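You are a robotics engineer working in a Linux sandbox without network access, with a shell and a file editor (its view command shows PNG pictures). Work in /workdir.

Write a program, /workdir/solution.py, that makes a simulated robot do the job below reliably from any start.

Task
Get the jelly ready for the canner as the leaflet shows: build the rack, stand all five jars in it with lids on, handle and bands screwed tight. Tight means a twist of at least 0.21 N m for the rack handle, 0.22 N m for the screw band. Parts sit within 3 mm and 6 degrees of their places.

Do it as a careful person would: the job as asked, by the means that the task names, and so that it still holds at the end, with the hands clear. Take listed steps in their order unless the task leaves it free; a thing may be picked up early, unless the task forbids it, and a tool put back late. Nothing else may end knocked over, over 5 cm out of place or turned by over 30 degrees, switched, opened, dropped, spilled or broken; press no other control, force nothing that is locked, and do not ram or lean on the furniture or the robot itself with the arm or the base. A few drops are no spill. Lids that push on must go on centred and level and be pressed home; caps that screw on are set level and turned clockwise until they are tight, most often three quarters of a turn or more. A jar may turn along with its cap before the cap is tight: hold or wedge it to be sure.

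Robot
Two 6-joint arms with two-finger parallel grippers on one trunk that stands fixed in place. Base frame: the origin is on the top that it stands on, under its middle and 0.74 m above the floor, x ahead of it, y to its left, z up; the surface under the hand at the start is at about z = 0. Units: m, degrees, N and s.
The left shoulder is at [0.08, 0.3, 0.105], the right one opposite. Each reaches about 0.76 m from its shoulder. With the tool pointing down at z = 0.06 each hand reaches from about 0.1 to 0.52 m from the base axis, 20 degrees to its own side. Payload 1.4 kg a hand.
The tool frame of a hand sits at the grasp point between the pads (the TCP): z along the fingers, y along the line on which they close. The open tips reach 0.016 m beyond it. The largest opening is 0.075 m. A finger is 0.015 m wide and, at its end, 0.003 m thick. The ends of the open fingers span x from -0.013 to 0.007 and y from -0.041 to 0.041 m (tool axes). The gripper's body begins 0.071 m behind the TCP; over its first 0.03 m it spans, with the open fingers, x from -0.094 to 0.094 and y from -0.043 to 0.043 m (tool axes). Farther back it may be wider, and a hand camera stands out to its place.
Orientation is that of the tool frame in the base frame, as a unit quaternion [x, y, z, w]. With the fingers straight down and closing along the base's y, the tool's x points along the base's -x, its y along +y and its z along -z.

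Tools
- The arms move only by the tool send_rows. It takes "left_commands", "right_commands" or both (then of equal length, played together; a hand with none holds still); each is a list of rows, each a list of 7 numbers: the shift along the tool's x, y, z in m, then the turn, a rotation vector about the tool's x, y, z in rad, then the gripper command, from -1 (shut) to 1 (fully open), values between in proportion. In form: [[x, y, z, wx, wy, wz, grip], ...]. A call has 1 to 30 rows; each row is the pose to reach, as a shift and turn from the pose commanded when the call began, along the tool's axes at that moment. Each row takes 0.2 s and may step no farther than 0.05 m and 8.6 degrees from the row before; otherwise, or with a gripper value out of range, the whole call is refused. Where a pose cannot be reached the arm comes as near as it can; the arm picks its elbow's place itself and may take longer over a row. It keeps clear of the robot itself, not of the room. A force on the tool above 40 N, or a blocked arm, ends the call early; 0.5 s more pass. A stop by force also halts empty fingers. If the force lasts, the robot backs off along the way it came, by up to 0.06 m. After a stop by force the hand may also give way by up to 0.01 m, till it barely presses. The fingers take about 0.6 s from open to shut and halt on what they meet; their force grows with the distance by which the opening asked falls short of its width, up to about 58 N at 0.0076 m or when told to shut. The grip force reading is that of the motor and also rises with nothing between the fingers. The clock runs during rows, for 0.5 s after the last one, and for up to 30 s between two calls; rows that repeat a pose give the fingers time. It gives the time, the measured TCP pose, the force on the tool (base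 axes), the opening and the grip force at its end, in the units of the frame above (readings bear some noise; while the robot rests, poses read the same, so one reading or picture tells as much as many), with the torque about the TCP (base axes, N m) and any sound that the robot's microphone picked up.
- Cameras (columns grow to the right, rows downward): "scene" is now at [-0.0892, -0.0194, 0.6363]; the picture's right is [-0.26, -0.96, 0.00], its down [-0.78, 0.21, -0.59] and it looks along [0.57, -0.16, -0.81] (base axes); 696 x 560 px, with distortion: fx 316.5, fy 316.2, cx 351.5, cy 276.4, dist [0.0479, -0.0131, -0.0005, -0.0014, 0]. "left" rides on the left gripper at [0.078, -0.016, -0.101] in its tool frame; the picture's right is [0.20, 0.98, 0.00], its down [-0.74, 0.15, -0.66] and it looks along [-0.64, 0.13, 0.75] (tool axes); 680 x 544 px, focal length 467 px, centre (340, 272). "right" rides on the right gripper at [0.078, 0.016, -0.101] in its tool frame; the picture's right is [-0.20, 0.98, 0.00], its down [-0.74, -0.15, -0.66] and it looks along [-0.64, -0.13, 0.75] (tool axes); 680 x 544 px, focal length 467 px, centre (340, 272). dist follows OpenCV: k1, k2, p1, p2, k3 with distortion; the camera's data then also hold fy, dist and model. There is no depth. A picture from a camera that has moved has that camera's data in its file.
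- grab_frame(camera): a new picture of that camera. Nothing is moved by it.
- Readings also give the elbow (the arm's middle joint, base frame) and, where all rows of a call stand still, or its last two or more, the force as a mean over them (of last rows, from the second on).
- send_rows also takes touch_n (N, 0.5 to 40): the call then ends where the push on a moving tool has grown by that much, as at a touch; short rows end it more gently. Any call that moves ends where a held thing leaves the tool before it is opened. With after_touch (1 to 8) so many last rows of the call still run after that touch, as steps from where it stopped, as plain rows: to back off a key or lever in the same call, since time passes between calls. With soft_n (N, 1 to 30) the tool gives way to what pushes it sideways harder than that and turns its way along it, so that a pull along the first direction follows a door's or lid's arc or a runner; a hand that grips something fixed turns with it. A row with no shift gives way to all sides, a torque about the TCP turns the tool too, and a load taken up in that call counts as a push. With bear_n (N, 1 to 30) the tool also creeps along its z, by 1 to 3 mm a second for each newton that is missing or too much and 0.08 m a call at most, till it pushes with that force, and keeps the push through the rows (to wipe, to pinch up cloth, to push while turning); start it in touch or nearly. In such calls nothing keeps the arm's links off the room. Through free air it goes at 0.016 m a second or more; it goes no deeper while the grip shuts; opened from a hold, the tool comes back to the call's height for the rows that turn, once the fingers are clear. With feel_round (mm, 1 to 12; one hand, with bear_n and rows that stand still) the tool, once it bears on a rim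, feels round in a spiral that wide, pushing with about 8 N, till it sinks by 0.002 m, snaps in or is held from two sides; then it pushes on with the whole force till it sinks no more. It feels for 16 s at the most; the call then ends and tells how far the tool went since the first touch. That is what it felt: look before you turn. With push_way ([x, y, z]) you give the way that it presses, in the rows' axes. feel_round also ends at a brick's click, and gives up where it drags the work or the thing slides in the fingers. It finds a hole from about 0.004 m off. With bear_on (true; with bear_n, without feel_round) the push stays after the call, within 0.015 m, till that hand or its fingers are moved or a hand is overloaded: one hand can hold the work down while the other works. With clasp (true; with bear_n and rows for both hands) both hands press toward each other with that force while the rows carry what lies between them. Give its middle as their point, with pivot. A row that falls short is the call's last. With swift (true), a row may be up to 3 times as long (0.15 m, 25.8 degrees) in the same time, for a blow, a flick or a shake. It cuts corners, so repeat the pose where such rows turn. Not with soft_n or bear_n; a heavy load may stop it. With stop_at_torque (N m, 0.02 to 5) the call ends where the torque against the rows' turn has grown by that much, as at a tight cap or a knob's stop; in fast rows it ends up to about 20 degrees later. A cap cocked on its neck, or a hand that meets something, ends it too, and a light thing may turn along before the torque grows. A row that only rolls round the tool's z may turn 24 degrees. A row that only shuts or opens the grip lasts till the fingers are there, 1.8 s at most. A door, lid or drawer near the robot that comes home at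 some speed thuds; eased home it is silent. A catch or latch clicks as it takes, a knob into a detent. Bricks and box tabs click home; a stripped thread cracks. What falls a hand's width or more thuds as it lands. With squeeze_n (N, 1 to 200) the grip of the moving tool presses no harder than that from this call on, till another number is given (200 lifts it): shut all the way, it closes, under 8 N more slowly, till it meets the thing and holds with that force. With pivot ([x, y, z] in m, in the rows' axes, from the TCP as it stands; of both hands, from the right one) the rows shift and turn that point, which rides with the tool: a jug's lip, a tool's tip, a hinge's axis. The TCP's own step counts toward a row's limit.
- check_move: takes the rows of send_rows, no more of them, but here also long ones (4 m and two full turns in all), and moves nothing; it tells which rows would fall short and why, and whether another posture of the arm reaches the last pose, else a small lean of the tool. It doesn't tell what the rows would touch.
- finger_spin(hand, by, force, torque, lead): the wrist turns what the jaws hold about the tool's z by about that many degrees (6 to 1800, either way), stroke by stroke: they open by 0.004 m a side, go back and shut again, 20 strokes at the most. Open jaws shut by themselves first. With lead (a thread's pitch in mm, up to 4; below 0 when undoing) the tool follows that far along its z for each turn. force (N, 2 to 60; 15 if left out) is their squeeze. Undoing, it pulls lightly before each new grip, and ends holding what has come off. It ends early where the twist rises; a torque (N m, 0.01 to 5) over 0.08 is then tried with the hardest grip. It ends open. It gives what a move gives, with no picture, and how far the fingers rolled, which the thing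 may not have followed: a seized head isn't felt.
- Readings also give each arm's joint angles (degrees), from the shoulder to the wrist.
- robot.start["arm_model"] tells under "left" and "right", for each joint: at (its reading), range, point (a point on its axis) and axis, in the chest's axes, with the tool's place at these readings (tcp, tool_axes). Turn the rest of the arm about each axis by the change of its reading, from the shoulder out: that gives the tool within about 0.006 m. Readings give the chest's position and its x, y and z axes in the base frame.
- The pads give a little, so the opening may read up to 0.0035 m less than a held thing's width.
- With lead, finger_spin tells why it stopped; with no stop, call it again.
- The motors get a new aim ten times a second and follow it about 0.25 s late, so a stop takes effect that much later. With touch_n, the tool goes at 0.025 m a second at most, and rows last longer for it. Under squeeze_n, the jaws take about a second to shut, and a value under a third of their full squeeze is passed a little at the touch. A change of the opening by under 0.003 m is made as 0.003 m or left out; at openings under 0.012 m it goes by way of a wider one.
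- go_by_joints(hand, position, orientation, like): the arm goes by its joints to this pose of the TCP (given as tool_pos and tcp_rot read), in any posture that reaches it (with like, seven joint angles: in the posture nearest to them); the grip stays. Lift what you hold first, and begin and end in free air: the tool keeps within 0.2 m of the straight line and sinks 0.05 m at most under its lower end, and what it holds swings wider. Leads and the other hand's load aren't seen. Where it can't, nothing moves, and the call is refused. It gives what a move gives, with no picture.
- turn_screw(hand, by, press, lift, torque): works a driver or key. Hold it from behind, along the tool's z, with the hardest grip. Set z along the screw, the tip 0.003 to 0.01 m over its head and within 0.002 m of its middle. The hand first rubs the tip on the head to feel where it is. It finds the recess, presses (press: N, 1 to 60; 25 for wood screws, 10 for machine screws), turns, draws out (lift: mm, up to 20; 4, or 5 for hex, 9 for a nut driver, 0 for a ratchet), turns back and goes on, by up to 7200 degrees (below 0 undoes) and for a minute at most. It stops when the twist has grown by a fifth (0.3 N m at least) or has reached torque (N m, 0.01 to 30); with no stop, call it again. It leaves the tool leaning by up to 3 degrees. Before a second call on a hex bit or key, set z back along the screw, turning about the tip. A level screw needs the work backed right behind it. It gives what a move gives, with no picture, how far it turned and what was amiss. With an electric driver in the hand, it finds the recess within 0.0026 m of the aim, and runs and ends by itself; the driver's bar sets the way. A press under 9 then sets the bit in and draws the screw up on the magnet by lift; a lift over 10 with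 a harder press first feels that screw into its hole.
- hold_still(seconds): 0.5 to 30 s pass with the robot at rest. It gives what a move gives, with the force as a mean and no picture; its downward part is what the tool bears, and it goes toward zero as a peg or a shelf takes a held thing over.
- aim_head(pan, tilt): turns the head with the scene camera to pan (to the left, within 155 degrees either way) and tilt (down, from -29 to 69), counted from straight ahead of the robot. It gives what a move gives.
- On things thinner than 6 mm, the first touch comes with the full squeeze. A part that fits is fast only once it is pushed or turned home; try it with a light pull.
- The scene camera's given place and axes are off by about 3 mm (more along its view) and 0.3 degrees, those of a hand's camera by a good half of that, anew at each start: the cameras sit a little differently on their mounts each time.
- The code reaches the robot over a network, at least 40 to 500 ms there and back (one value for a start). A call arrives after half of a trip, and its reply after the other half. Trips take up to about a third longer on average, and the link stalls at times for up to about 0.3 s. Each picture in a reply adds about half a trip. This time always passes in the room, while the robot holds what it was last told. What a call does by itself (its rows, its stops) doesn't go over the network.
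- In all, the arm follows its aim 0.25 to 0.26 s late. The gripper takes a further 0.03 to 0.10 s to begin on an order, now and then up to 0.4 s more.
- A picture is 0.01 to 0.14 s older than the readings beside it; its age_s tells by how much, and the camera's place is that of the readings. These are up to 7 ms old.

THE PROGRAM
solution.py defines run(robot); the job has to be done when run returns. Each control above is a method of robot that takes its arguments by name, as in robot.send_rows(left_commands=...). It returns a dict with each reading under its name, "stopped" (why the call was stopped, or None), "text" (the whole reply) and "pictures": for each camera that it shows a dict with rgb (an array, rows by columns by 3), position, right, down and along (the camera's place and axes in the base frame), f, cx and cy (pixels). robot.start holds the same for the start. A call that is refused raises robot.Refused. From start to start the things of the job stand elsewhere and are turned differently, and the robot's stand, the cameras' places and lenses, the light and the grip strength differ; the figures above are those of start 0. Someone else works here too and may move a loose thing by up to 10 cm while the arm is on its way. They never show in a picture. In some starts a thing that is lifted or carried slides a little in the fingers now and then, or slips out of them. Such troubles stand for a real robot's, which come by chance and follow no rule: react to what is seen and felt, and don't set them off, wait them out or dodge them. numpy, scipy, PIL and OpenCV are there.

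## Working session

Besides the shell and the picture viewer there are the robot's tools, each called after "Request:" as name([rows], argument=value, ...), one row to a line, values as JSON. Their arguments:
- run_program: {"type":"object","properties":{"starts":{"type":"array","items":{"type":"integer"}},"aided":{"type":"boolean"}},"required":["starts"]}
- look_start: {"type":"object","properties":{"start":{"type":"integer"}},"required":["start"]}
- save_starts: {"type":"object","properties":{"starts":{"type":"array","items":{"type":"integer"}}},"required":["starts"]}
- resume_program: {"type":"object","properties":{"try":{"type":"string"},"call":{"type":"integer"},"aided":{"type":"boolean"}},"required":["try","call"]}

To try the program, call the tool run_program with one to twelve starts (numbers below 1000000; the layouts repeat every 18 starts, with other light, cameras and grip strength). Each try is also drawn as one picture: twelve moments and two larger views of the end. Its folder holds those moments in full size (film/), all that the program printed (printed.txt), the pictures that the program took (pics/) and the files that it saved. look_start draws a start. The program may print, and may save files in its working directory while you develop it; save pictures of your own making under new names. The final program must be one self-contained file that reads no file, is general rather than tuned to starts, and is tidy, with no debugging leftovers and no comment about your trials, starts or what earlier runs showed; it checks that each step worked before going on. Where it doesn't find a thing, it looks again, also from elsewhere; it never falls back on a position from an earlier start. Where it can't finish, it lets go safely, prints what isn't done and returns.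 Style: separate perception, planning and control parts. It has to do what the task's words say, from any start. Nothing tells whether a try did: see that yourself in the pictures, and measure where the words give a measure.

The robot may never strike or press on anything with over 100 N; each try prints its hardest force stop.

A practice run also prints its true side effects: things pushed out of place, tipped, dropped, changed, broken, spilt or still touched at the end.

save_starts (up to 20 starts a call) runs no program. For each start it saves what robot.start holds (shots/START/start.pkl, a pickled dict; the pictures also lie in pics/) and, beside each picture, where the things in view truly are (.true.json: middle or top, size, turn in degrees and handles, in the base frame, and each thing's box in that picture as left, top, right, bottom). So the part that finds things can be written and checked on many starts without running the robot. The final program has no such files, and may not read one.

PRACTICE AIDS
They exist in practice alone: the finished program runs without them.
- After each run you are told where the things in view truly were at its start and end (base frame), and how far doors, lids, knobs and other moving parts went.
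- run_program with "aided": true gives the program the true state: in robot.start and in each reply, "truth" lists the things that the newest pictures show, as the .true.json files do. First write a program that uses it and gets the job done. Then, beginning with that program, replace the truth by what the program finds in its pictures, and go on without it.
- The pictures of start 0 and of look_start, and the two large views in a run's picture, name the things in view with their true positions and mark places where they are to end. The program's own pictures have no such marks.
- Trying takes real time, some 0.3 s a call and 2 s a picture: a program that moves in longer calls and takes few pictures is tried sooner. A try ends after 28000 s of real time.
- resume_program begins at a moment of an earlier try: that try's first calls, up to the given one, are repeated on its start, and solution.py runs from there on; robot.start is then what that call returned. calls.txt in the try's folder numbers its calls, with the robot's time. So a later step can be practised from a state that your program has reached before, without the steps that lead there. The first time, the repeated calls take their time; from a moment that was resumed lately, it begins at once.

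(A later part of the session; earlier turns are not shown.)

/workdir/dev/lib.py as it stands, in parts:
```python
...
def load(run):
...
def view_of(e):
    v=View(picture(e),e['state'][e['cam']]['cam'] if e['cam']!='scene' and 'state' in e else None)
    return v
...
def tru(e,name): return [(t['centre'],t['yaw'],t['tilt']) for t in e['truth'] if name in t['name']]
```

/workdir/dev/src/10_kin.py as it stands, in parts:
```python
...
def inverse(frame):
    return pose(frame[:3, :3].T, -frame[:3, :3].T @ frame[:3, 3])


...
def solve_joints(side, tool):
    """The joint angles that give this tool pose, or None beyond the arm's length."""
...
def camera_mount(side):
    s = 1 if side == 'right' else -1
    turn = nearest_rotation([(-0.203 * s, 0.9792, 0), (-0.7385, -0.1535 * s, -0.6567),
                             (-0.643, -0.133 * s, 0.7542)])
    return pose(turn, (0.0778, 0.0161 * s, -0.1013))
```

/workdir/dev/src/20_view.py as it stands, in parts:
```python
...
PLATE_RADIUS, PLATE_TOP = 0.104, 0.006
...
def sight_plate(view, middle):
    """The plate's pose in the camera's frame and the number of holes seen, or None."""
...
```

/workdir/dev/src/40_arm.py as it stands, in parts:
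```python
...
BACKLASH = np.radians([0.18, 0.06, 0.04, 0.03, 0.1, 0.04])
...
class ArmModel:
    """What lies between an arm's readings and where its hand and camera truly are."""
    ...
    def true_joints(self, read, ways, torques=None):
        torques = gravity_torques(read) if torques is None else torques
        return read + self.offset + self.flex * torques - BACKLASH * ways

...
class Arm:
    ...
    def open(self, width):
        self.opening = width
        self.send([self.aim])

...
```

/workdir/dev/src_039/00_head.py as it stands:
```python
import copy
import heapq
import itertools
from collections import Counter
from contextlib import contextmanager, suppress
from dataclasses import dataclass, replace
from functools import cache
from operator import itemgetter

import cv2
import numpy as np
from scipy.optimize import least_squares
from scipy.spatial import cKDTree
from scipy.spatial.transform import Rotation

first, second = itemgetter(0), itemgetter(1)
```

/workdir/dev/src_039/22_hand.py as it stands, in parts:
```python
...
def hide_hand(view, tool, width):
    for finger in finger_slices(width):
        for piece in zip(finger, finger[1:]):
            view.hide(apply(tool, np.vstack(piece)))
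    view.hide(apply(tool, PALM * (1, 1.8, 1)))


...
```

```bash
cd /workdir; cat dev/src/00_head.py dev/src/10_kin.py dev/src/20_view.py dev/src/22_hand.py
```

```text
import copy
import itertools
from collections import Counter
from contextlib import contextmanager, suppress
from dataclasses import dataclass, replace
from functools import cache
from operator import itemgetter

import cv2
import numpy as np
from scipy.optimize import least_squares
from scipy.spatial import cKDTree
from scipy.spatial.transform import Rotation

first, second = itemgetter(0), itemgetter(1)

# ---------------------------------------------------------------------------
# Geometry and the arms' kinematics
# ---------------------------------------------------------------------------

UP = np.array([0.0, 0.0, 1.0])
SIDES = ('left', 'right')
BASES = {'left': np.array([0.06, 0.3, 0.0]), 'right': np.array([0.06, -0.3, 0.0])}
TOOL_DOWN = np.diag([-1.0, 1.0, -1.0])
JOINT_AXES = np.array([[0, 0, 1], [0, 1, 0], [0, 1, 0], [0, 1, 0], [-1, 0, 0], [0, 0, -1]], float)
JOINT_POINTS = np.array([[0, 0, 0], [0.02, 0, 0.105], [0.02, 0, 0.369],
                         [0.265, 0, 0.429], [0.265, 0, 0.355], [0.265, 0, 0.355]])
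FULL_OPENING = 0.075
HOME_TCP = np.array([0.221, 0, 0.1887])
WRIST_CENTRE = np.array([-0.044, 0, -0.1663])    # in tool axes
JOINT_LOW = np.radians([-148, -88, -55, -178, -88, -118])
JOINT_HIGH = np.radians([148, 118, 85, -2, 88, 118])
LINK_MASSES = ((1, 1.47, (0.02, 0, 0.24)), (2, 1.0, (0.14, 0, 0.42)), (3, 0.47, (0.29, 0, 0.39)),
               (4, 0.4, (0.265, 0, 0.34)), (5, 0.75, (0.255, 0, 0.28)))


def opposite(side):
    return SIDES[side == 'left']


def unit(v):
    return np.asarray(v, float) / np.linalg.norm(v)


def distance(a, b):
    """The distance between two points as seen from above."""
    return np.hypot(a[0] - b[0], a[1] - b[1])


def bearing(v):
    return np.arctan2(v[1], v[0])


def heading(angle):
    return np.array([np.cos(angle), np.sin(angle), 0.0])


def rot(vector):
    return cv2.Rodrigues(np.asarray(vector, float))[0]


def rotvec(matrix):
    return Rotation.from_matrix(matrix).as_rotvec()


def pose(turn=None, place=(0, 0, 0)):
    matrix = np.eye(4)
    if turn is not None:
        matrix[:3, :3] = turn
    matrix[:3, 3] = place
    return matrix


def inverse(frame):
    return pose(frame[:3, :3].T, -frame[:3, :3].T @ frame[:3, 3])


def apply(frame, points):
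    return np.asarray(points, float) @ frame[:3, :3].T + frame[:3, 3]


def shifted(frame, shift):
    return pose(frame[:3, :3], frame[:3, 3] + shift)


def nudge(six):
    return pose(rot(six[3:6]), six[:3])


def gap(a, b):
    """Shift and turn, in base axes, that take frame a to frame b."""
    return np.r_[b[:3, 3] - a[:3, 3], rotvec(b[:3, :3] @ a[:3, :3].T)]


def blend(a, b, part):
    step = gap(a, b) * part
    return pose(rot(step[3:]) @ a[:3, :3], a[:3, 3] + step[:3])


def nearest_rotation(columns):
    u, _, v = np.linalg.svd(np.column_stack(columns))
    return u @ v


def link_frames(side, q):
    frame, frames = pose(place=BASES[side]), []
    for axis, point, angle in zip(JOINT_AXES, JOINT_POINTS, q):
        turn = rot(axis * angle)
        frame = frame @ pose(turn, point - turn @ point)
        frames.append(frame)
    return frames


def forward(side, q):
    return link_frames(side, q)[-1] @ pose(TOOL_DOWN, HOME_TCP)


def joint_lines(frames):
    axes = np.array([f[:3, :3] @ axis for f, axis in zip(frames, JOINT_AXES)])
    points = np.array([apply(f, point) for f, point in zip(frames, JOINT_POINTS)])
    return axes, points


def jacobian(side, q):
    frames = link_frames(side, q)
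    axes, points = joint_lines(frames)
    return np.vstack([np.cross(axes, apply(frames[-1], HOME_TCP) - points).T, axes.T])


def gravity_torques(q):
    frames = link_frames('left', q)
    axes, points = joint_lines(frames)
    torques = np.zeros(6)
    for link, mass, centre in LINK_MASSES:
        arm = apply(frames[link], centre) - points
        torques[:link + 1] += 9.81 * mass * (axes[:, 1] * arm[:, 0] - axes[:, 0] * arm[:, 1])[:link + 1]
    return torques


def solve_joints(side, tool):
    """The joint angles that give this tool pose, or None beyond the arm's length."""
    wrist = apply(tool, WRIST_CENTRE) - BASES[side]
    swing = bearing(wrist)
    m = rot((0, 0, -swing)) @ tool[:3, :3] @ TOOL_DOWN
    pitch = np.arctan2(m[0, 2], m[2, 2])
    out = np.hypot(wrist[0], wrist[1]) + 0.074 * np.sin(pitch) - 0.02
    high = wrist[2] + 0.074 * np.cos(pitch) - 0.105
    upper, fore = 0.264, np.hypot(0.245, 0.06)
    cosine = (out ** 2 + high ** 2 - upper ** 2 - fore ** 2) / (2 * upper * fore)
    if abs(cosine) > 1:
        return None
    bend = np.arccos(cosine)
    shoulder = np.arctan2(out, high) - np.arctan2(fore * np.sin(bend), upper + fore * cosine)
    elbow = bend - np.arctan2(0.245, 0.06)
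    return np.array([swing, shoulder, elbow, pitch - shoulder - elbow,
                     np.arcsin(np.clip(m[1, 2], -1, 1)), -np.arctan2(m[1, 0], m[1, 1])])


def shoulder_lever(side, q, point):
    """How far a point sinks for each radian that the shoulder turns."""
    return (point - BASES[side]) @ heading(q[0]) - JOINT_POINTS[1, 0]


def tool_pose(place, yaw, lean=0.0):
    """Fingers down with the camera looking along yaw, then tipped that way by lean."""
    return pose(rot((0, 0, yaw)) @ rot((0, -lean, 0)) @ TOOL_DOWN, place)


def camera_mount(side):
    s = 1 if side == 'right' else -1
    turn = nearest_rotation([(-0.203 * s, 0.9792, 0), (-0.7385, -0.1535 * s, -0.6567),
                             (-0.643, -0.133 * s, 0.7542)])
    return pose(turn, (0.0778, 0.0161 * s, -0.1013))


# ---------------------------------------------------------------------------
# Perception: pictures and the rack plate
# ---------------------------------------------------------------------------

PLATE_RADIUS, PLATE_TOP = 0.104, 0.006
PLATE_HOLES = np.array([radius * heading(2 * np.pi * k / count)
                        for radius, count in ((0.028, 10), (0.048, 15), (0.068, 20), (0.088, 25))
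                        for k in range(count)])


class View:
    """An undistorted picture with its camera's pose and the part of it that the robot hides."""

    def __init__(self, picture, frame=None):
        self.rgb = np.ascontiguousarray(picture['rgb'])
        self.focal = picture['f']
        self.centre = np.array([picture['cx'], picture['cy']]) - 0.5
        self.matrix = np.array([[self.focal, 0, self.centre[0]], [0, self.focal, self.centre[1]], [0, 0, 1]])
        self.hidden = np.zeros(self.rgb.shape[:2], np.uint8)
        if 'dist' in picture:
            lens = self.matrix.copy()
            lens[1, 1] = picture['fy']
            self.rgb, shown = (cv2.undistort(image, lens, np.array(picture['dist'], float), None, self.matrix)
                               for image in (self.rgb, 255 - self.hidden))
            self.hidden = cv2.dilate((shown < 255).view(np.uint8), np.ones((5, 5)))
        self.told = pose(nearest_rotation([picture[k] for k in ('right', 'down', 'along')]), picture['position'])
        self.frame = self.told if frame is None else frame
        self.tensor = None

    @property
    def eye(self):
        return self.frame[:3, 3]

    def slopes(self):
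        """The colour structure tensor (xx, xy, yy) of the picture's log tones."""
        if self.tensor is None:
            tone = np.log(cv2.GaussianBlur(self.rgb.astype(np.float32), (0, 0), 0.7) + 30)
            du, dv = (cv2.Sobel(tone, cv2.CV_32F, *order) / 4 for order in ((1, 0), (0, 1)))
            self.tensor = np.dstack([(du * du).sum(2), (du * dv).sum(2), (dv * dv).sum(2)])
        return self.tensor

    def project(self, points):
        local = (np.asarray(points, float) - self.eye) @ self.frame[:3, :3]
        return local[..., :2] / np.maximum(local[..., 2:], 1e-3) * self.focal + self.centre

    def rays(self, pixels):
        flat = (np.asarray(pixels, float) - self.centre) / self.focal
        return np.concatenate([flat, np.ones(flat.shape[:-1] + (1,))], -1) @ self.frame[:3, :3].T

    def on_level(self, pixels, height):
        rays = self.rays(pixels)
        return self.eye + rays * (height - self.eye[2]) / np.minimum(rays[..., 2:], -1e-3)

    def shows(self, pixels, border=3):
        rows, columns = self.hidden.shape
        u, v = pixels[..., 0], pixels[..., 1]
        inside = (u > border) & (v > border) & (u < columns - 1 - border) & (v < rows - 1 - border)
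        return inside & (self.hidden[np.where(inside, v, 0).astype(int), np.where(inside, u, 0).astype(int)] == 0)

    def hide(self, corners, spare=3):
        """Masks the outline of a convex body."""
        ahead = corners[(corners - self.eye) @ self.frame[:3, 2] > 0.004]
        if len(ahead) > 2:
            hull = cv2.convexHull(np.clip(self.project(ahead), -9000, 9000).round().astype(np.int32))
            cv2.fillConvexPoly(self.hidden, hull, 1)
            cv2.polylines(self.hidden, [hull], True, 1, 2 * spare + 1)


def sample(image, pixels):
    grid = np.asarray(pixels, np.float32).reshape(-1, pixels.shape[-2], 2)
    values = cv2.remap(image, grid, None, cv2.INTER_LINEAR, borderMode=cv2.BORDER_REPLICATE)
    return values.reshape(pixels.shape[:-1] + image.shape[2:])


def dark_spots(view):
    """Centres of small dark grey ellipses, in pixels."""
    grey = cv2.GaussianBlur(view.rgb.astype(np.float32).mean(2), (0, 0), 0.8)
    ground = cv2.morphologyEx(grey, cv2.MORPH_CLOSE, cv2.getStructuringElement(cv2.MORPH_ELLIPSE, (31, 31)))
    count, labels, boxes, centres = cv2.connectedComponentsWithStats((grey < 0.8 * ground).astype(np.uint8))
    spots = []
    for label in range(1, count):
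        left, top, wide, high, area = boxes[label]
        if not 14 < area < 700:
            continue
        patch = labels[top:top + high, left:left + wide] == label
        thin, long = np.linalg.eigvalsh(np.cov(np.nonzero(patch)))
        colour = view.rgb[top:top + high, left:left + wide][patch].mean(0)
        if long < 8 * thin and area > 3.8 * np.pi * np.sqrt(thin * long) and np.ptp(colour) < 0.3 * colour.max():
            spots.append(centres[label])
    spots = np.reshape(spots, (-1, 2))
    return spots[view.shows(spots, 8)]


def grow_hole_match(seen, placed, seed):
    """Extends a match of two holes to all seen ones. Returns which fit, and their holes."""
    holes = cKDTree(PLATE_HOLES[:, :2])
    for reach in (0.04, 0.06, 0.09, 0.3, 0.3):
        miss, index = holes.query(placed)
        use = (miss < 0.004) & (np.linalg.norm(seen - seen[seed], axis=1) < reach)
        if use.sum() < 6:
            return np.zeros(len(seen), bool), index
        if reach < 0.05:
            spread = np.c_[seen, np.ones(len(seen))]
            placed = spread @ np.linalg.lstsq(spread[use], PLATE_HOLES[index[use], :2], rcond=None)[0]
        elif (mapping := cv2.findHomography(seen[use], PLATE_HOLES[index[use], :2])[0]) is not None:
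            placed = cv2.perspectiveTransform(seen[None], mapping)[0]
    miss, index = holes.query(placed)
    return miss < 0.0008, index


def match_holes(seen):
    """Pairs spots, given on the plate's level, with the hole pattern."""
    near, holes = cKDTree(seen), cKDTree(PLATE_HOLES[:, :2])
    spots, pattern = seen @ (1, 1j), PLATE_HOLES[:, :2] @ (1, 1j)
    one_fifth = np.flatnonzero((np.angle(pattern) + 0.01) % (2 * np.pi) < 0.4 * np.pi)
    best = np.zeros(len(seen), bool), None
    for a in np.argsort(near.query(seen, 7)[0].sum(1))[:4]:
        b = near.query(seen[a], 2)[1][1]
        for i in one_fifth:
            for j in holes.query(PLATE_HOLES[i, :2], 7)[1][1:]:
                scale = (pattern[j] - pattern[i]) / (spots[b] - spots[a])
                if 0.75 < abs(scale) < 1.3:
                    placed = (spots - spots[a]) * scale + pattern[i]
                    match = grow_hole_match(seen, np.c_[placed.real, placed.imag], a)
                    best = max(best, match, key=lambda m: m[0].sum())
        if best[0].sum() > 0.8 * len(seen):
            break
    return best


def sight_plate(view, middle):
    """The plate's pose in the camera's frame and the number of holes seen, or None."""
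    spots = dark_spots(view)
    seen = view.on_level(spots, PLATE_TOP)[:, :2]
    near = np.linalg.norm(seen - middle[:2], axis=1) < 0.15
    if near.sum() < 16:
        return None
    fits, index = match_holes(seen[near])
    if fits.sum() < max(16, 0.55 * near.sum()):
        return None
    holes, spots = PLATE_HOLES[index[fits]], spots[near][fits]
    _, turn, place = cv2.solvePnP(holes, spots, view.matrix, None, flags=cv2.SOLVEPNP_IPPE)
    turn, place = cv2.solvePnPRefineLM(holes, spots, view.matrix, None, turn, place)
    return pose(rot(turn.ravel()), place.ravel()), int(fits.sum())


def plate_pose(values):
    return pose(rot((0, 0, values[2])), (values[0], values[1], PLATE_TOP))


def fifths(a, b):
    """The turn, by whole fifths, that brings one pose of the plate nearest to another. Its holes repeat so."""
    return pose(rot(UP * 0.4 * np.pi * np.round(bearing((inverse(a) @ b)[:3, 0]) / (0.4 * np.pi))))


def calibrate(sightings, mounts, middle):
    """Fits both arms' models and the plate's pose to sightings of the plate, whose middle the head has seen.

    Returns the models, the plate's pose and each sighting's remaining error in m."""
    size = len(ArmModel.SPREAD)
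    torques = [gravity_torques(s['read']) for s in sightings]

    def seen_plate(models, s, torque):
        model = models[s['side']]
        return forward(s['side'], model.true_joints(s['read'], s['ways'], torque)) @ model.mount @ s['plate']

    def unpack(x):
        models = {side: ArmModel(side, mounts[side], x[k * size:(k + 1) * size]) for k, side in enumerate(SIDES)}
        return models, plate_pose(x[-3:])

    def errors(x):
        models, plate = unpack(x)
        seen = [seen_plate(models, sighting, torque) for sighting, torque in zip(sightings, torques)]
        return np.array([gap(plate @ fifths(plate, each), each) for each in seen])

    def residuals(x):
        return np.r_[(errors(x) / np.repeat([0.0004, 0.002], 3)).ravel(), x[:-3] / np.tile(ArmModel.SPREAD, 2),
                     (x[-3:-1] - middle[:2]) / 0.0008]

    rough = seen_plate({side: ArmModel(side, mounts[side]) for side in SIDES}, sightings[0], torques[0])
    start = np.r_[np.zeros(2 * size), rough[:2, 3], bearing(rough[:3, 0])]
    x = least_squares(residuals, start, x_scale=np.r_[np.tile(ArmModel.SPREAD, 2), 0.01, 0.01, 0.04], max_nfev=8).x
    return *unpack(x), np.linalg.norm(errors(x)[:, :3], axis=1)


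# ---------------------------------------------------------------------------
# Perception: the hand in its own camera
# ---------------------------------------------------------------------------

# The hand's build in tool axes, in mm. A finger's y counts outward from its pad.
FINGER_EDGE = np.array([(9.8, 30.7, -50.7), (6, 7.4, -12.1), (5.8, 2.6, 15.8), (5.3, 0, 15.4),
                        (-5.4, 0.1, 15.4), (-17.9, 0.1, 1.5), (-49.2, 2.2, -33.2)]) / 1000
FINGER_LEVELS = np.array([(15.5, -5.5, 5.7, 2.6), (1.5, -18, 6, 6.5), (-12, -30, 6.3, 10.5), (-33, -50, 7, 17),
                          (-45, -68, 7, 21), (-50, -91, 7, 23), (-66, -91, 7, 23)]) / 1000    # z, x from, x to, thickness
PALM = np.array([(x, y, z) for x in (-94, 6) for y in (-43, 43) for z in (-62, -86)]) / 1000


def finger_slices(width):
    """For each finger, its cross sections from tip to root as four corners each."""
    return np.array([[[(x, sign * (width / 2 + y), z) for x, y in ((low, 0), (high, 0), (high, thick), (low, thick))]
                      for z, low, high, thick in FINGER_LEVELS] for sign in (-1, 1)])


def hide_hand(view, tool, width):
    for finger in finger_slices(width):
        for piece in zip(finger, finger[1:]):
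            view.hide(apply(tool, np.vstack(piece)))
    view.hide(apply(tool, PALM * (1, 1.8, 1)))


def find_mount(side, views):
    """Where a hand's camera truly sits, from the open fingers in pictures with differing backgrounds."""
    mount = camera_mount(side)
    view = copy.copy(views[0])
    view.frame, view.hidden = mount, np.zeros_like(view.hidden)
    view.tensor = np.median([other.slopes() for other in views], 0)
    guesses = [pose(place=mount[:3, 2] * depth) for depth in (-0.004, 0, 0.004)]
    fingers = [(FINGER_EDGE + (0, FULL_OPENING / 2, 0)) * (1, sign, 1) for sign in (-1, 1)]
    edges = Lines(edge for corners in fingers for edge in zip(corners, corners[1:], (12, 14, 3, 6, 10, 12)))
    frame, fit = fit_outline(view, edges, guesses, np.full(6, 0.003), 0.005)
    return inverse(frame) @ mount if fit > 0.55 else None
```

```bash
cd /workdir; for r in 18 19 21 27 28 48 32 35; do echo "== $r"; grep -E "SETBACK|calibrated" runs/039_start$r*/notes.txt | cut -c1-150; done
```

```text
== 18
   89 #35 p14 calibrated errors=[0.8 1.2 0.9 2.2 1.1 0.7 1.2 1.5 0.6 0.9 0.4 0.7 1.0] moved=[1.4 3.7] T[pla -3,-1 z0 y8 t0]
  630 #302 p63 SETBACK the right arm was stopped: stopped in row 1 (right hand): the held thing left the tool; the commanded pose is now the measured 
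 1050 #490 p102 SETBACK the lid doesn't go into its place put_in:2163 < install:2356 < attempt:2498
 1052 #491 p102 SETBACK no room to set the lid down recover:2491 < attempt:2498
 1053 #492 p102 SETBACK no room to set the lid down recover:2491 < attempt:2498
 1055 #493 p102 SETBACK no room to set the lid down recover:2491 < attempt:2498
 1057 #494 p102 SETBACK no room to set the lid down recover:2491 < attempt:2498
 1058 #495 p102 SETBACK no room to set the lid down recover:2491 < attempt:2498
 1060 #496 p102 SETBACK no room to set the lid down recover:2491 < attempt:2498
 1062 #497 p102 SETBACK no room to set the lid down recover:2491 < attempt:2498
== 19
   80 #37 p15 calibrated errors=[1.47 0.70 0.36 1.06 0.41 0.77 0.95 1.27 0.59 0.77 0.69 0.53 0.90 0.36] moved=[3.6 -0.9] T[pla -3,-4 z0 y-161 t0]
  334 #163 p44 SETBACK the handle is not where it was take:2010 < install:2351 < attempt:2498
  913 #514 p110 SETBACK the lid doesn't go into its place put_in:2163 < install:2356 < attempt:2498
  972 #547 p116 SETBACK the lid doesn't sit well check_seat:2377 < install:2357 < attempt:2498
 1161 #647 p138 SETBACK the lid doesn't go into its place put_in:2163 < install:2356 < attempt:2498
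 1257 #701 p149 SETBACK the lid doesn't sit well check_seat:2377 < install:2357 < attempt:2498
 1310 #729 p157 SETBACK the band is not where it was take:2010 < install:2351 < attempt:2498
 1440 #808 p183 SETBACK the band or its place doesn't show aim_at:2102 < put_in:2159 < install:2356 < attempt:2498
 1489 #829 p188 SETBACK the band is not where it was take:2010 < install:2351 < attempt:2498
 1528 #851 p196 SETBACK the band or its place doesn't show aim_at:2102 < put_in:2159 < install:2356 < attempt:2498
 1590 #886 p207 SETBACK the band or its place doesn't show aim_at:2102 < put_in:2159 < install:2356 < attempt:2498
 1648 #920 p216 SETBACK the band or its place doesn't show aim_at:2102 < put_in:2159 < install:2356 < attempt:2498
== 21
   75 #37 p15 calibrated errors=[0.55 0.70 0.79 1.78 0.12 0.52 1.35 0.64 0.51 0.53 1.40 0.39 0.68 0.79] moved=[2.9 -3.7] T[pla +0,+1 z0 y-97 t0]
   86 #43 p19 SETBACK the spacer is not where it was take:2010 < install:2351 < attempt:2498
   98 #49 p22 SETBACK no spacer is within reach install:2347 < attempt:2498
  122 #58 p27 SETBACK no spacer is within reach install:2347 < attempt:2498
  132 #63 p30 SETBACK no spacer is within reach install:2347 < attempt:2498
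  189 #86 p41 SETBACK the spacer is not where it was take:2010 < install:2351 < attempt:2498
  226 #103 p48 SETBACK the spacer is not where it was take:2010 < install:2351 < attempt:2498
== 27
   76 #37 p14 calibrated errors=[0.83 1.03 0.25 0.79 0.46 0.53 0.65 1.49 0.94 0.75 0.44 0.55 1.44] moved=[3.2 1.8] T[pla -3,+1 z0 y-80 t0]
  439 #241 p71 SETBACK the handle doesn't go into its place put_in:2163 < install:2356 < attempt:2498
  506 #280 p79 SETBACK the handle doesn't show in its place reach_for:2394 < tighten_handle:2399 < attempt:2498
  529 #289 p81 SETBACK the handle doesn't show in its place reach_for:2394 < tighten_handle:2399 < attempt:2498
  552 #299 p84 SETBACK the handle doesn't show in its place reach_for:2394 < tighten_handle:2399 < attempt:2498
  573 #306 p85 SETBACK the handle doesn't show in its place reach_for:2394 < tighten_handle:2399 < attempt:2498
  595 #315 p88 SETBACK the handle doesn't show in its place reach_for:2394 < tighten_handle:2399 < attempt:2498
  617 #322 p89 SETBACK the handle doesn't show in its place reach_for:2394 < tighten_handle:2399 < attempt:2498
  707 #360 p98 SETBACK the jar is not where it was take:2010 < install:2351 < attempt:2498
  760 #388 p105 SETBACK the left arm finds no free way go:1967 < take:2020 < install:2351 < attempt:2498
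  894 #456 p116 SETBACK the jar doesn't go into its place put_in:2163 < install:2356 < attempt:2498
  981 #502 p128 SETBACK the left arm finds no free way go:1967 < set_down:2067 < install:2354 < attempt:2498
  985 #503 p128 SETBACK the left arm finds no free way go:1967 < set_down:2067 < recover:2492 < attempt:2498
== 28
   82 #37 p15 calibrated errors=[0.88 0.87 0.47 1.71 0.42 0.74 1.15 0.32 0.23 0.39 1.29 0.77 0.61 0.38] moved=[1.93 -1.55] T[pla +5,+3 z0 y-93 t0]
  973 #524 p112 SETBACK the lid doesn't go into its place put_in:2163 < install:2356 < attempt:2498
 1142 #622 p136 SETBACK the band or its place doesn't show aim_at:2102 < put_in:2159 < install:2356 < attempt:2498
 1188 #641 p139 SETBACK the band is not where it was take:2010 < install:2351 < attempt:2498
 2114 #1132 p262 SETBACK the band is not where it was take:2010 < install:2351 < attempt:2498
 2257 #1206 p293 SETBACK the band or its place doesn't show aim_at:2102 < put_in:2159 < install:2356 < attempt:2498
 2448 #1293 p327 SETBACK the band or its place doesn't show aim_at:2102 < put_in:2159 < install:2356 < attempt:2498
 2933 #1540 p402 SETBACK the band or its place doesn't show aim_at:2102 < put_in:2159 < install:2356 < attempt:2498
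 3090 #1622 p434 SETBACK the band or its place doesn't show aim_at:2102 < put_in:2159 < install:2356 < attempt:2498
 3303 #1718 p469 SETBACK the band doesn't sit well check_seat:2377 < install:2357 < attempt:2498
 3330 #1726 p471 SETBACK the band is not where it was take:2010 < install:2351 < attempt:2498
 3433 #1755 p483 SETBACK the band is not where it was take:2010 < install:2351 < attempt:2498
 3548 #1806 p505 SETBACK no band is within reach install:2347 < attempt:2498
== 48
   84 #39 p15 calibrated errors=[0.45 0.60 0.33 0.46 0.51 0.39 0.65 0.42 0.33 0.50 0.31 0.72 0.36 0.24] moved=[-0.38 0.97] T[pla -1,+3 z0 y-90 t0]
  570 #307 p61 SETBACK the jar is not where it was take:2010 < install:2351 < attempt:2498
  692 #379 p81 SETBACK the jar is not where it was take:2010 < install:2351 < attempt:2498
 1920 #1069 p198 SETBACK the right arm was stopped: stopped in row 1 (right hand): the held thing left the tool; the commanded pose is now the measure
 1955 #1080 p200 SETBACK the sealed jar is not where it was take:2010 < install:2351 < attempt:2498
 2034 #1112 p214 SETBACK the sealed jar is not where it was take:2010 < install:2351 < attempt:2498
 2335 #1236 p245 SETBACK the fingers missed the band close_on:1998 < take:2021 < install:2351 < attempt:2498
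 2371 #1260 p253 SETBACK the band or its place doesn't show aim_at:2102 < put_in:2159 < install:2356 < attempt:2498
 2491 #1324 p267 SETBACK the band doesn't go into its place put_in:2163 < install:2356 < attempt:2498
 2580 #1384 p284 SETBACK the band or its place doesn't show aim_at:2102 < put_in:2159 < install:2356 < attempt:2498
 2701 #1445 p296 SETBACK the band doesn't go into its place put_in:2163 < install:2356 < attempt:2498
== 32
   81 #39 p15 calibrated errors=[0.6 0.7 0.1 0.5 0.9 0.5 1.0 1.1 0.5 0.4 2.1 0.4 0.8 0.9] moved=[-3.0 1.4] T[pla +5,+4 z0 y178 t0]
  538 #294 p59 SETBACK the left arm was stopped: stopped in row 8 (left hand): the held thing left the tool; the commanded pose is now the measured on
  589 #319 p65 SETBACK no jar is within reach install:2347 < attempt:2498
  659 #346 p75 SETBACK the jar lies otherwise than it seemed to take:2013 < install:2351 < attempt:2498
  682 #355 p78 SETBACK no jar is within reach install:2347 < attempt:2498
  728 #376 p87 SETBACK no jar is within reach install:2347 < attempt:2498
  856 #425 p107 SETBACK the jar is not where it was take:2010 < install:2351 < attempt:2498
  968 #469 p125 SETBACK the jar is not where it was take:2010 < install:2351 < attempt:2498
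 1489 #782 p180 SETBACK the right arm was stopped: stopped in row 1 (right hand): the held thing left the tool; the commanded pose is now the measured
 1530 #793 p182 SETBACK the sealed jar lies otherwise than it seemed to take:2013 < install:2351 < attempt:2498
 1576 #808 p185 SETBACK the right arm was stopped: stopped in row 11 (right hand): the held thing left the tool; the commanded pose is now the measure
 1598 #818 p189 SETBACK the sealed jar lies otherwise than it seemed to take:2013 < install:2351 < attempt:2498
 1625 #826 p191 SETBACK the sealed jar lies otherwise than it seemed to take:2013 < install:2351 < attempt:2498
== 35
   75 #39 p15 calibrated errors=[0.4 0.5 0.4 0.1 0.5 0.4 0.6 1.0 1.1 0.8 2.8 0.8 1.1 1.7] moved=[-6.0 -3.2] T[pla +6,+1 z0 y-90 t0]
   90 #43 p17 SETBACK the spacer lies otherwise than it seemed to take:2013 < install:2351 < attempt:2498
  859 #490 p107 SETBACK the lid doesn't sit well check_seat:2377 < install:2357 < attempt:2498
 1021 #587 p132 SETBACK the lid or its place doesn't show aim_at:2102 < put_in:2159 < install:2356 < attempt:2498
 1079 #621 p141 SETBACK the lid or its place doesn't show aim_at:2102 < put_in:2159 < install:2356 < attempt:2498
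 1193 #674 p156 SETBACK the lid or its place doesn't show aim_at:2102 < put_in:2159 < install:2356 < attempt:2498
 1230 #691 p159 SETBACK the lid is not where it was take:2010 < install:2351 < attempt:2498
 1374 #750 p185 SETBACK no lid is within reach install:2347 < attempt:2498
 1476 #804 p209 SETBACK no lid is within reach install:2347 < attempt:2498
 1591 #859 p220 SETBACK the band doesn't go into its place put_in:2163 < install:2356 < attempt:2498
 1678 #916 p229 SETBACK the band doesn't go into its place put_in:2163 < install:2356 < attempt:2498
 2017 #1122 p261 SETBACK the band doesn't go into its place put_in:2163 < install:2356 < attempt:2498
 2356 #1337 p293 SETBACK the band doesn't go into its place put_in:2163 < install:2356 < attempt:2498
```

```bash
cd /workdir; cat > dev/cal1.py <<'E'
exec(open('/workdir/dev/lib.py').read())
out={}
for r in sys.argv[1:]:
    log,P=load('039_start%s'%r); S=[]
    for e in P[1:]:
        if e['cam']=='scene' or e['world']['rack'] is None: continue
        v=view_of(e); side=e['cam']; st=e['state'][side]; hide_hand(v,st['tool'],st['width'])
        s=sight_plate(v,e['world']['rack'][:3,3])
        if not s: continue
        read=solve_joints(side,v.told@inverse(camera_mount(side)))
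        m=ArmModel(side,camera_mount(side),st['values'])
        ways=np.round((m.true_joints(read,0)-st['q'])/BACKLASH).clip(-1,1)
        S.append(dict(side=side,read=read,ways=ways,plate=s[0],n=s[1],npic=e['npic'],t=e['t'],cam=st['cam'],tool=st['tool'],values=st['values'],truth=tru(e,'plate'),rack=e['world']['rack'],cargo=st['cargo'] and st['cargo'][0]))
    out[r]=S; print(r,len(S),flush=True)
    pickle.dump(S,open('/workdir/tmp/sight_%s.pkl'%r,'wb'))
E
(python3 dev/cal1.py 18 19 21 27 35 & python3 dev/cal1.py 28 48 32; wait) 2>&1 | tail -20
```

```text
18 32
19 40
21 19
27 51
28 52
35 36
48 24
32 36
```

```bash
cd /workdir; cat > dev/cal2.py <<'E'
exec(open('/workdir/dev/lib.py').read())
for r in sys.argv[1:]:
    S=pickle.load(open('/workdir/tmp/sight_%s.pkl'%r,'rb'))
    print('==',r)
    for s in S[13:]:
        if not s['values'].any(): continue
        F=s['cam']@s['plate']; T=s['truth'][0] if s['truth'] else None
        q=np.degrees(s['read']).round().astype(int)
        print(s['side'][0],'p%d'%s['npic'],'n%d'%s['n'],s['cargo'],q,'z%+.1f'%(1e3*(F[2,3]-PLATE_TOP)),'tilt',np.degrees(F[:2,2]).round(1),'xy',None if T is None else ((F[:2,3]-T[0][:2])*1e3).round(1), None if T is None else (np.array(T[0][:2])*1e3).round())
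E
python3 dev/cal2.py 18 19 35 27
```

```text
== 18
r p21 n44 spacer [ 21   2  20 -33  -3  -4] z+1.2 tilt [0. 0.] xy [3.8 2.8] [ 399. -219.]
r p22 n38 spacer [ 12  18   1 -29  -4 -12] z+2.3 tilt [0.1 0. ] xy [3.3 3.4] [ 399. -219.]
r p23 n43 None [ 12  19   6 -33  -4 -12] z+2.2 tilt [0.1 0.1] xy [3.2 3.2] [ 399. -219.]
r p27 n29 divider [ 11  26  -9 -18  -1  10] z+3.1 tilt [ 0. -0.] xy [4.1 3.5] [ 399. -219.]
r p28 n32 None [ 12  29 -13 -15  -1  10] z+2.6 tilt [0.2 0.5] xy [2.8 2.6] [ 399. -219.]
r p34 n36 None [ 33 -10  14 -13  -1   5] z+0.0 tilt [-0. -0.] xy [3.9 0.3] [ 399. -219.]
r p35 n30 None [ 32  -8  21 -20  -1   5] z+0.8 tilt [-0.  -0.3] xy [3.6 2.2] [ 399. -219.]
r p36 n19 handle [ 12  17 -15 -12  -3  -3] z+2.6 tilt [-0.   0.3] xy [2.5 3.5] [ 399. -219.]
r p37 n19 handle [ 12  17 -16 -12  -3  -3] z+3.2 tilt [0.1 0.5] xy [2.5 3.3] [ 399. -219.]
r p38 n19 handle [ 12  17 -16 -11  -4  -3] z+3.1 tilt [0.2 0.4] xy [2.3 3.4] [ 399. -219.]
r p39 n21 handle [  9  19 -14  -8   6  65] z+2.5 tilt [0.3 0.2] xy [3.8 3.6] [ 399. -219.]
r p40 n19 handle [ 12  18 -16 -12  -3  -3] z+2.8 tilt [0.1 0.3] xy [3.  4.6] [ 399. -219.]
r p41 n21 handle [ 10  19 -14  -8   7  65] z+2.3 tilt [0.4 0.2] xy [3.8 4. ] [ 398. -219.]
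r p42 n20 None [ 11  19 -18  -4   7  66] z+2.8 tilt [0.4 0.1] xy [3.4 3.1] [ 398. -219.]
r p49 n16 None [  9  15 -10 -11 -20 -64] z+2.2 tilt [0.1 0.2] xy [1.4 3.4] [ 396. -218.]
r p50 n16 None [ 10  15  -9 -11 -20 -63] z+2.2 tilt [ 0.2 -0. ] xy [2.9 3. ] [ 395. -218.]
r p53 n18 None [ 10  15  -9 -12 -20 -63] z+2.1 tilt [0.2 0. ] xy [2.8 2.8] [ 394. -217.]
r p55 n34 None [ 12 -10  13 -10  -2   0] z+0.1 tilt [-0.2  0.2] xy [3.6 0.9] [ 393. -215.]
l p60 n23 None [-49  31 -14 -59  16  14] z-0.7 tilt [0.1 0.1] xy [3.3 3.1] [ 393. -215.]
== 19
l p23 n41 spacer [-21  23  -6 -18  -2   0] z+1.2 tilt [0.1 0.2] xy [3.  1.2] [372. 175.]
l p24 n41 spacer [-23  24  -8 -17  -3  -1] z+1.5 tilt [0.2 0.2] xy [2.9 1.3] [372. 175.]
l p25 n46 None [-23  27  -5 -20  -3  -1] z+1.4 tilt [0.5 0.2] xy [2.6 1.6] [371. 175.]
l p29 n28 divider [-20  -4  31 -57   6  13] z+0.2 tilt [0.  0.3] xy [3.5 1. ] [371. 175.]
l p30 n27 divider [-21  -3  30 -57   5  13] z+0.4 tilt [-0.   0.3] xy [3.4 1.2] [371. 175.]
l p31 n25 divider [-21  -3  30 -57   5  13] z+0.1 tilt [0.2 0.3] xy [3.2 1.7] [371. 175.]
l p32 n24 divider [-21  -3  29 -57   5  13] z+0.1 tilt [0.1 0.2] xy [3.2 1.2] [371. 175.]
l p33 n23 divider [-21  -3  29 -57   4  13] z+0.0 tilt [0.2 0.2] xy [2.2 1.2] [372. 175.]
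l p34 n21 None [-20  -4  31 -56   5  13] z-0.2 tilt [0.1 0.2] xy [3.1 1.4] [371. 175.]
r p38 n25 handle [ 45   1  28 -48  -2   1] z-2.5 tilt [0.1 0.3] xy [4.3 3.5] [371. 175.]
l p49 n16 handle [-22  10  -6 -19  -3  -1] z+1.0 tilt [0.1 0.1] xy [3.8 1.8] [371. 175.]
l p50 n21 handle [-23  15  -9 -10  10  68] z+1.3 tilt [0.  0.4] xy [4. 3.] [371. 175.]
l p51 n18 None [-22  16 -16  -3   9  69] z+1.1 tilt [0.4 0.4] xy [3.4 2.5] [371. 175.]
l p52 n17 None [-27  12  -9  -9 -21 -63] z+1.6 tilt [0.3 0.4] xy [3.5 2.7] [371. 175.]
l p56 n17 None [-25  12  -7 -13 -21 -62] z+1.2 tilt [0.4 0.3] xy [3.6 3. ] [371. 175.]
l p57 n16 None [-25  11  -6 -13 -21 -62] z+1.2 tilt [0.1 0.1] xy [2.9 3.1] [372. 175.]
l p59 n16 None [-25  12  -6 -13 -20 -62] z+1.3 tilt [0.4 0.3] xy [2.7 3. ] [372. 175.]
l p60 n18 None [-25  12  -6 -13 -21 -62] z+1.3 tilt [0.1 0.2] xy [3.9 3.1] [371. 175.]
l p61 n16 None [-25  11  -6 -13 -21 -62] z+1.7 tilt [0.5 0.4] xy [2.9 2.3] [372. 176.]
l p62 n16 None [-25  12  -6 -14 -21 -62] z+1.3 tilt [0.5 0.4] xy [2.8 2.2] [372. 176.]
l p64 n33 None [-23 -14  15 -10  -2   0] z+0.3 tilt [-0.   0.1] xy [3.7 2.8] [372. 178.]
l p80 n17 jar [  1  10  11 -14  15 -59] z+0.0 tilt [ 0.5 -0.3] xy [1.4 1.1] [372. 178.]
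l p82 n16 None [  4  14   9 -11  14 -58] z-0.4 tilt [0.6 0. ] xy [0.6 0.1] [372. 178.]
l p186 n17 None [-22 -14  15 -10  -2   1] z-0.0 tilt [0.  0.2] xy [3.7 2.4] [372. 178.]
l p199 n16 None [-22 -14  15 -10  -2   1] z-0.3 tilt [0.  0.2] xy [5.  3.7] [372. 178.]
l p219 n17 None [-22 -14  15 -10  -3   0] z-0.1 tilt [-0.2  0.2] xy [4.  1.6] [372. 178.]
== 35
r p19 n31 None [ 17  41 -35 -11  -1 -65] z-3.9 tilt [-0.6 -0.2] xy [-6.4 -3.1] [ 350. -130.]
r p20 n22 None [ 17  42 -29 -18  -1 -64] z-4.2 tilt [-0.8 -0.2] xy [-7.  -3.5] [ 350. -130.]
r p21 n39 spacer [ 32  19  -3 -24   0   2] z-1.9 tilt [-0.4 -0.4] xy [-7.  -0.9] [ 350. -130.]
r p22 n46 None [ 32  22  -1 -25   0   2] z-2.5 tilt [-0.2 -0.3] xy [-8.7 -1.6] [ 350. -130.]
r p26 n27 divider [ 31  19   0 -25  -1   7] z-2.5 tilt [-0.6 -0.5] xy [-7.8 -1.3] [ 350. -130.]
r p27 n26 divider [ 30  23  -6 -20  -2   6] z-3.4 tilt [-0.3 -0.3] xy [-8.7 -1.8] [ 350. -130.]
r p28 n28 divider [ 31  19   0 -27  -2   6] z-1.9 tilt [-0.5 -0.4] xy [-6.8 -1.3] [ 350. -130.]
r p29 n28 None [ 30  23  -5 -21  -2   6] z-2.8 tilt [-0.4 -0.2] xy [-7.2 -3.7] [ 350. -130.]
r p41 n18 handle [ 32   9  -7 -19   0   1] z-1.1 tilt [-0.6 -0.2] xy [-5.  -0.6] [ 350. -130.]
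r p43 n18 handle [ 32   9  -8 -19  -1   1] z-1.0 tilt [-0.6 -0.1] xy [-4.6 -0.7] [ 350. -130.]
r p44 n16 handle [ 29  12  -7 -13   7  68] z-2.4 tilt [-0.4 -0.1] xy [-6.3 -2. ] [ 350. -129.]
r p46 n18 None [ 33  13 -13  -7 -11 -77] z-1.8 tilt [-0.2 -0.5] xy [-6.8  0.4] [ 350. -129.]
r p47 n19 None [ 35  13  -9 -10 -10 -76] z-1.6 tilt [-0.3 -0.3] xy [-7.4  0.5] [ 350. -129.]
r p48 n19 None [ 35  13  -9 -10 -11 -76] z-1.8 tilt [-0.3 -0.4] xy [-7.6  0.3] [ 350. -129.]
r p49 n18 None [ 35  12  -9 -10 -10 -76] z-1.7 tilt [-0.3 -0.3] xy [-7.2  0.4] [ 350. -129.]
r p50 n18 None [ 35  13  -9 -10 -11 -76] z-1.5 tilt [-0.4 -0.5] xy [-6.6 -0. ] [ 350. -129.]
r p51 n18 None [ 35  13  -9 -10 -11 -76] z-1.9 tilt [-0.2 -0.5] xy [-8.1  0.8] [ 351. -129.]
r p52 n18 None [ 35  13  -9 -10 -11 -76] z-1.8 tilt [-0.5 -0.4] xy [-8.1  0.3] [ 351. -129.]
r p53 n18 None [ 35  13  -9 -11 -11 -76] z-1.9 tilt [-0.3 -0.6] xy [-7.   0.2] [ 349. -128.]
r p54 n17 None [ 35  12  -8 -11 -11 -76] z-2.0 tilt [-0.  -0.4] xy [-7.4  0.7] [ 349. -128.]
r p56 n31 None [ 32 -18  18 -14  -1   0] z+1.1 tilt [-0.  0.] xy [-5.7 -1.2] [ 349. -128.]
l p60 n17 jar [-67  36 -29 -10  -9  91] z+2.3 tilt [-0.1  0.2] xy [-6.  -3.4] [ 349. -128.]
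== 27
l p25 n66 None [-51   8 -12 -18  -1  -1] z-2.1 tilt [ 0.2 -0.2] xy [2.5 2. ] [ 303. -149.]
r p26 n16 None [-5  6  4 -5  0 -2] z+1.5 tilt [0.6 0.1] xy [-1.2  3.9] [ 303. -149.]
r p27 n61 None [50  6  4 -5  1 -3] z+3.7 tilt [ 0.2 -0.1] xy [ 4.3 -2.5] [ 303. -149.]
r p31 n66 None [ 31 -24  22  -6   1  -3] z-1.2 tilt [ 0.1 -0.1] xy [ 2.5 -0.1] [ 303. -149.]
r p32 n69 None [ 39  -9  15 -15   2  59] z+1.0 tilt [ 0.2 -0.1] xy [ 2.7 -0.9] [ 303. -149.]
r p33 n43 None [ 30 -16  24 -30   0  27] z-0.9 tilt [0.3 0. ] xy [ 1.9 -0.1] [ 303. -149.]
r p34 n37 None [ 32 -17  25 -31   1 -32] z-0.5 tilt [ 0.1 -0. ] xy [ 3.  -1.2] [ 303. -149.]
r p35 n62 None [ 23  -9  16 -16  -1 -65] z+0.5 tilt [0.  0.1] xy [1.8 0.2] [ 303. -149.]
r p36 n65 None [ 31  -7  18 -12   1  -3] z+1.2 tilt [0.1 0. ] xy [ 2.6 -0.7] [ 303. -149.]
r p44 n41 spacer [ 31  12   9 -21   0  -3] z+3.3 tilt [0.2 0.1] xy [ 2.3 -0.7] [ 303. -149.]
r p45 n46 None [ 31  16  10 -23   0  -4] z+3.9 tilt [0.4 0.2] xy [ 2.  -0.7] [ 303. -149.]
r p49 n29 divider [ 33  12  10 -23   1 -16] z+3.6 tilt [0.2 0.2] xy [ 2.7 -0.6] [ 303. -149.]
r p50 n29 divider [ 33  12  10 -23   0 -16] z+3.4 tilt [0.1 0. ] xy [ 2.5 -0.3] [ 303. -149.]
r p51 n32 None [ 33  15   6 -19   0 -16] z+3.7 tilt [0.1 0.2] xy [ 3. -3.] [ 303. -149.]
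r p59 n17 handle [ 30   2   2 -15   0  -4] z+2.0 tilt [0.1 0. ] xy [ 1.7 -0.9] [ 303. -149.]
r p61 n19 handle [ 31   6  -1 -13   0  -4] z+2.2 tilt [ 0.  -0.3] xy [ 1.7 -1.5] [ 303. -149.]
r p62 n24 handle [25  7  1 -9  6 60] z+2.5 tilt [0.3 0.2] xy [1.4 0.9] [ 303. -149.]
r p64 n19 handle [ 31   6  -2 -12   0  -4] z+2.4 tilt [ 0.  -0.2] xy [ 2.  -1.1] [ 303. -149.]
r p65 n24 handle [25  7  1 -9  6 61] z+2.3 tilt [0.3 0.2] xy [1.1 1.5] [ 303. -149.]
r p67 n20 handle [ 31   6  -2 -12   0  -4] z+2.3 tilt [-0.1 -0.5] xy [ 1.6 -1.5] [ 303. -149.]
r p68 n24 handle [25  7  1 -9  6 58] z+2.2 tilt [0.3 0.2] xy [1.5 0.9] [ 303. -149.]
r p70 n18 handle [ 31   6  -2 -13   0  -3] z+2.9 tilt [0.1 0. ] xy [ 1.6 -1. ] [ 303. -149.]
r p71 n23 handle [26  7  1 -9  7 61] z+2.4 tilt [0.2 0.1] xy [1.3 0.6] [ 303. -149.]
r p77 n21 handle [31  5  3 -9 14 65] z+2.7 tilt [-0.  -0.1] xy [0.9 0.9] [ 303. -149.]
r p78 n16 None [32  6 -4 -3 14 66] z+2.1 tilt [-0.6  0.2] xy [ 1.1 -1.3] [ 303. -149.]
r p79 n20 None [ 32   6  -3  -7  -7 -52] z+3.3 tilt [-0.2  0.2] xy [ 1.9 -1.5] [ 303. -149.]
r p80 n23 None [ 32   6  -2  -6  -6 -53] z+3.0 tilt [ 0.  -0.5] xy [ 2.2 -0.1] [ 303. -149.]
r p81 n19 None [ 33   7   0 -10  -7 -51] z+3.4 tilt [ 0.1 -0.1] xy [ 2.6 -1.9] [ 303. -149.]
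r p83 n36 None [ 31 -24  22  -5   0  -3] z-1.2 tilt [-0.   0.1] xy [ 3.3 -1.6] [ 303. -149.]
r p84 n18 None [ 32   6  -3  -7  -7 -52] z+2.5 tilt [ 0.1 -0.2] xy [ 3.1 -2.7] [ 303. -149.]
r p85 n21 None [ 32   6  -3  -7  -6 -53] z+3.2 tilt [-0.3  0. ] xy [ 2.3 -0.3] [ 313. -156.]
r p87 n31 None [ 31 -23  21  -5   1  -3] z-1.5 tilt [ 0.1 -0. ] xy [ 2.3 -0.1] [ 313. -156.]
r p88 n20 None [ 30   8  -4  -6  -8 -55] z+2.9 tilt [ 0.1 -0.2] xy [ 1.9 -0.4] [ 313. -156.]
r p89 n18 None [ 30   7  -4  -6  -7 -56] z+3.0 tilt [ 0.1 -0.1] xy [ 3.4 -0.1] [ 317. -160.]
r p91 n32 None [ 29 -22  21  -6   0  -3] z-1.0 tilt [-0. -0.] xy [ 3.9 -0.4] [ 317. -160.]
r p119 n25 None [ 28 -21  20  -6   0  -3] z-1.5 tilt [-0.   0.3] xy [ 3.9 -0.4] [ 317. -160.]
r p123 n16 jar [ 15  27 -14  -8  -8  58] z+5.5 tilt [0.7 0. ] xy [1.8 3.4] [ 317. -160.]
r p124 n17 jar [ 15  27 -15  -7  -9  58] z+5.9 tilt [ 0.7 -0.1] xy [1.  2.8] [ 317. -160.]
```

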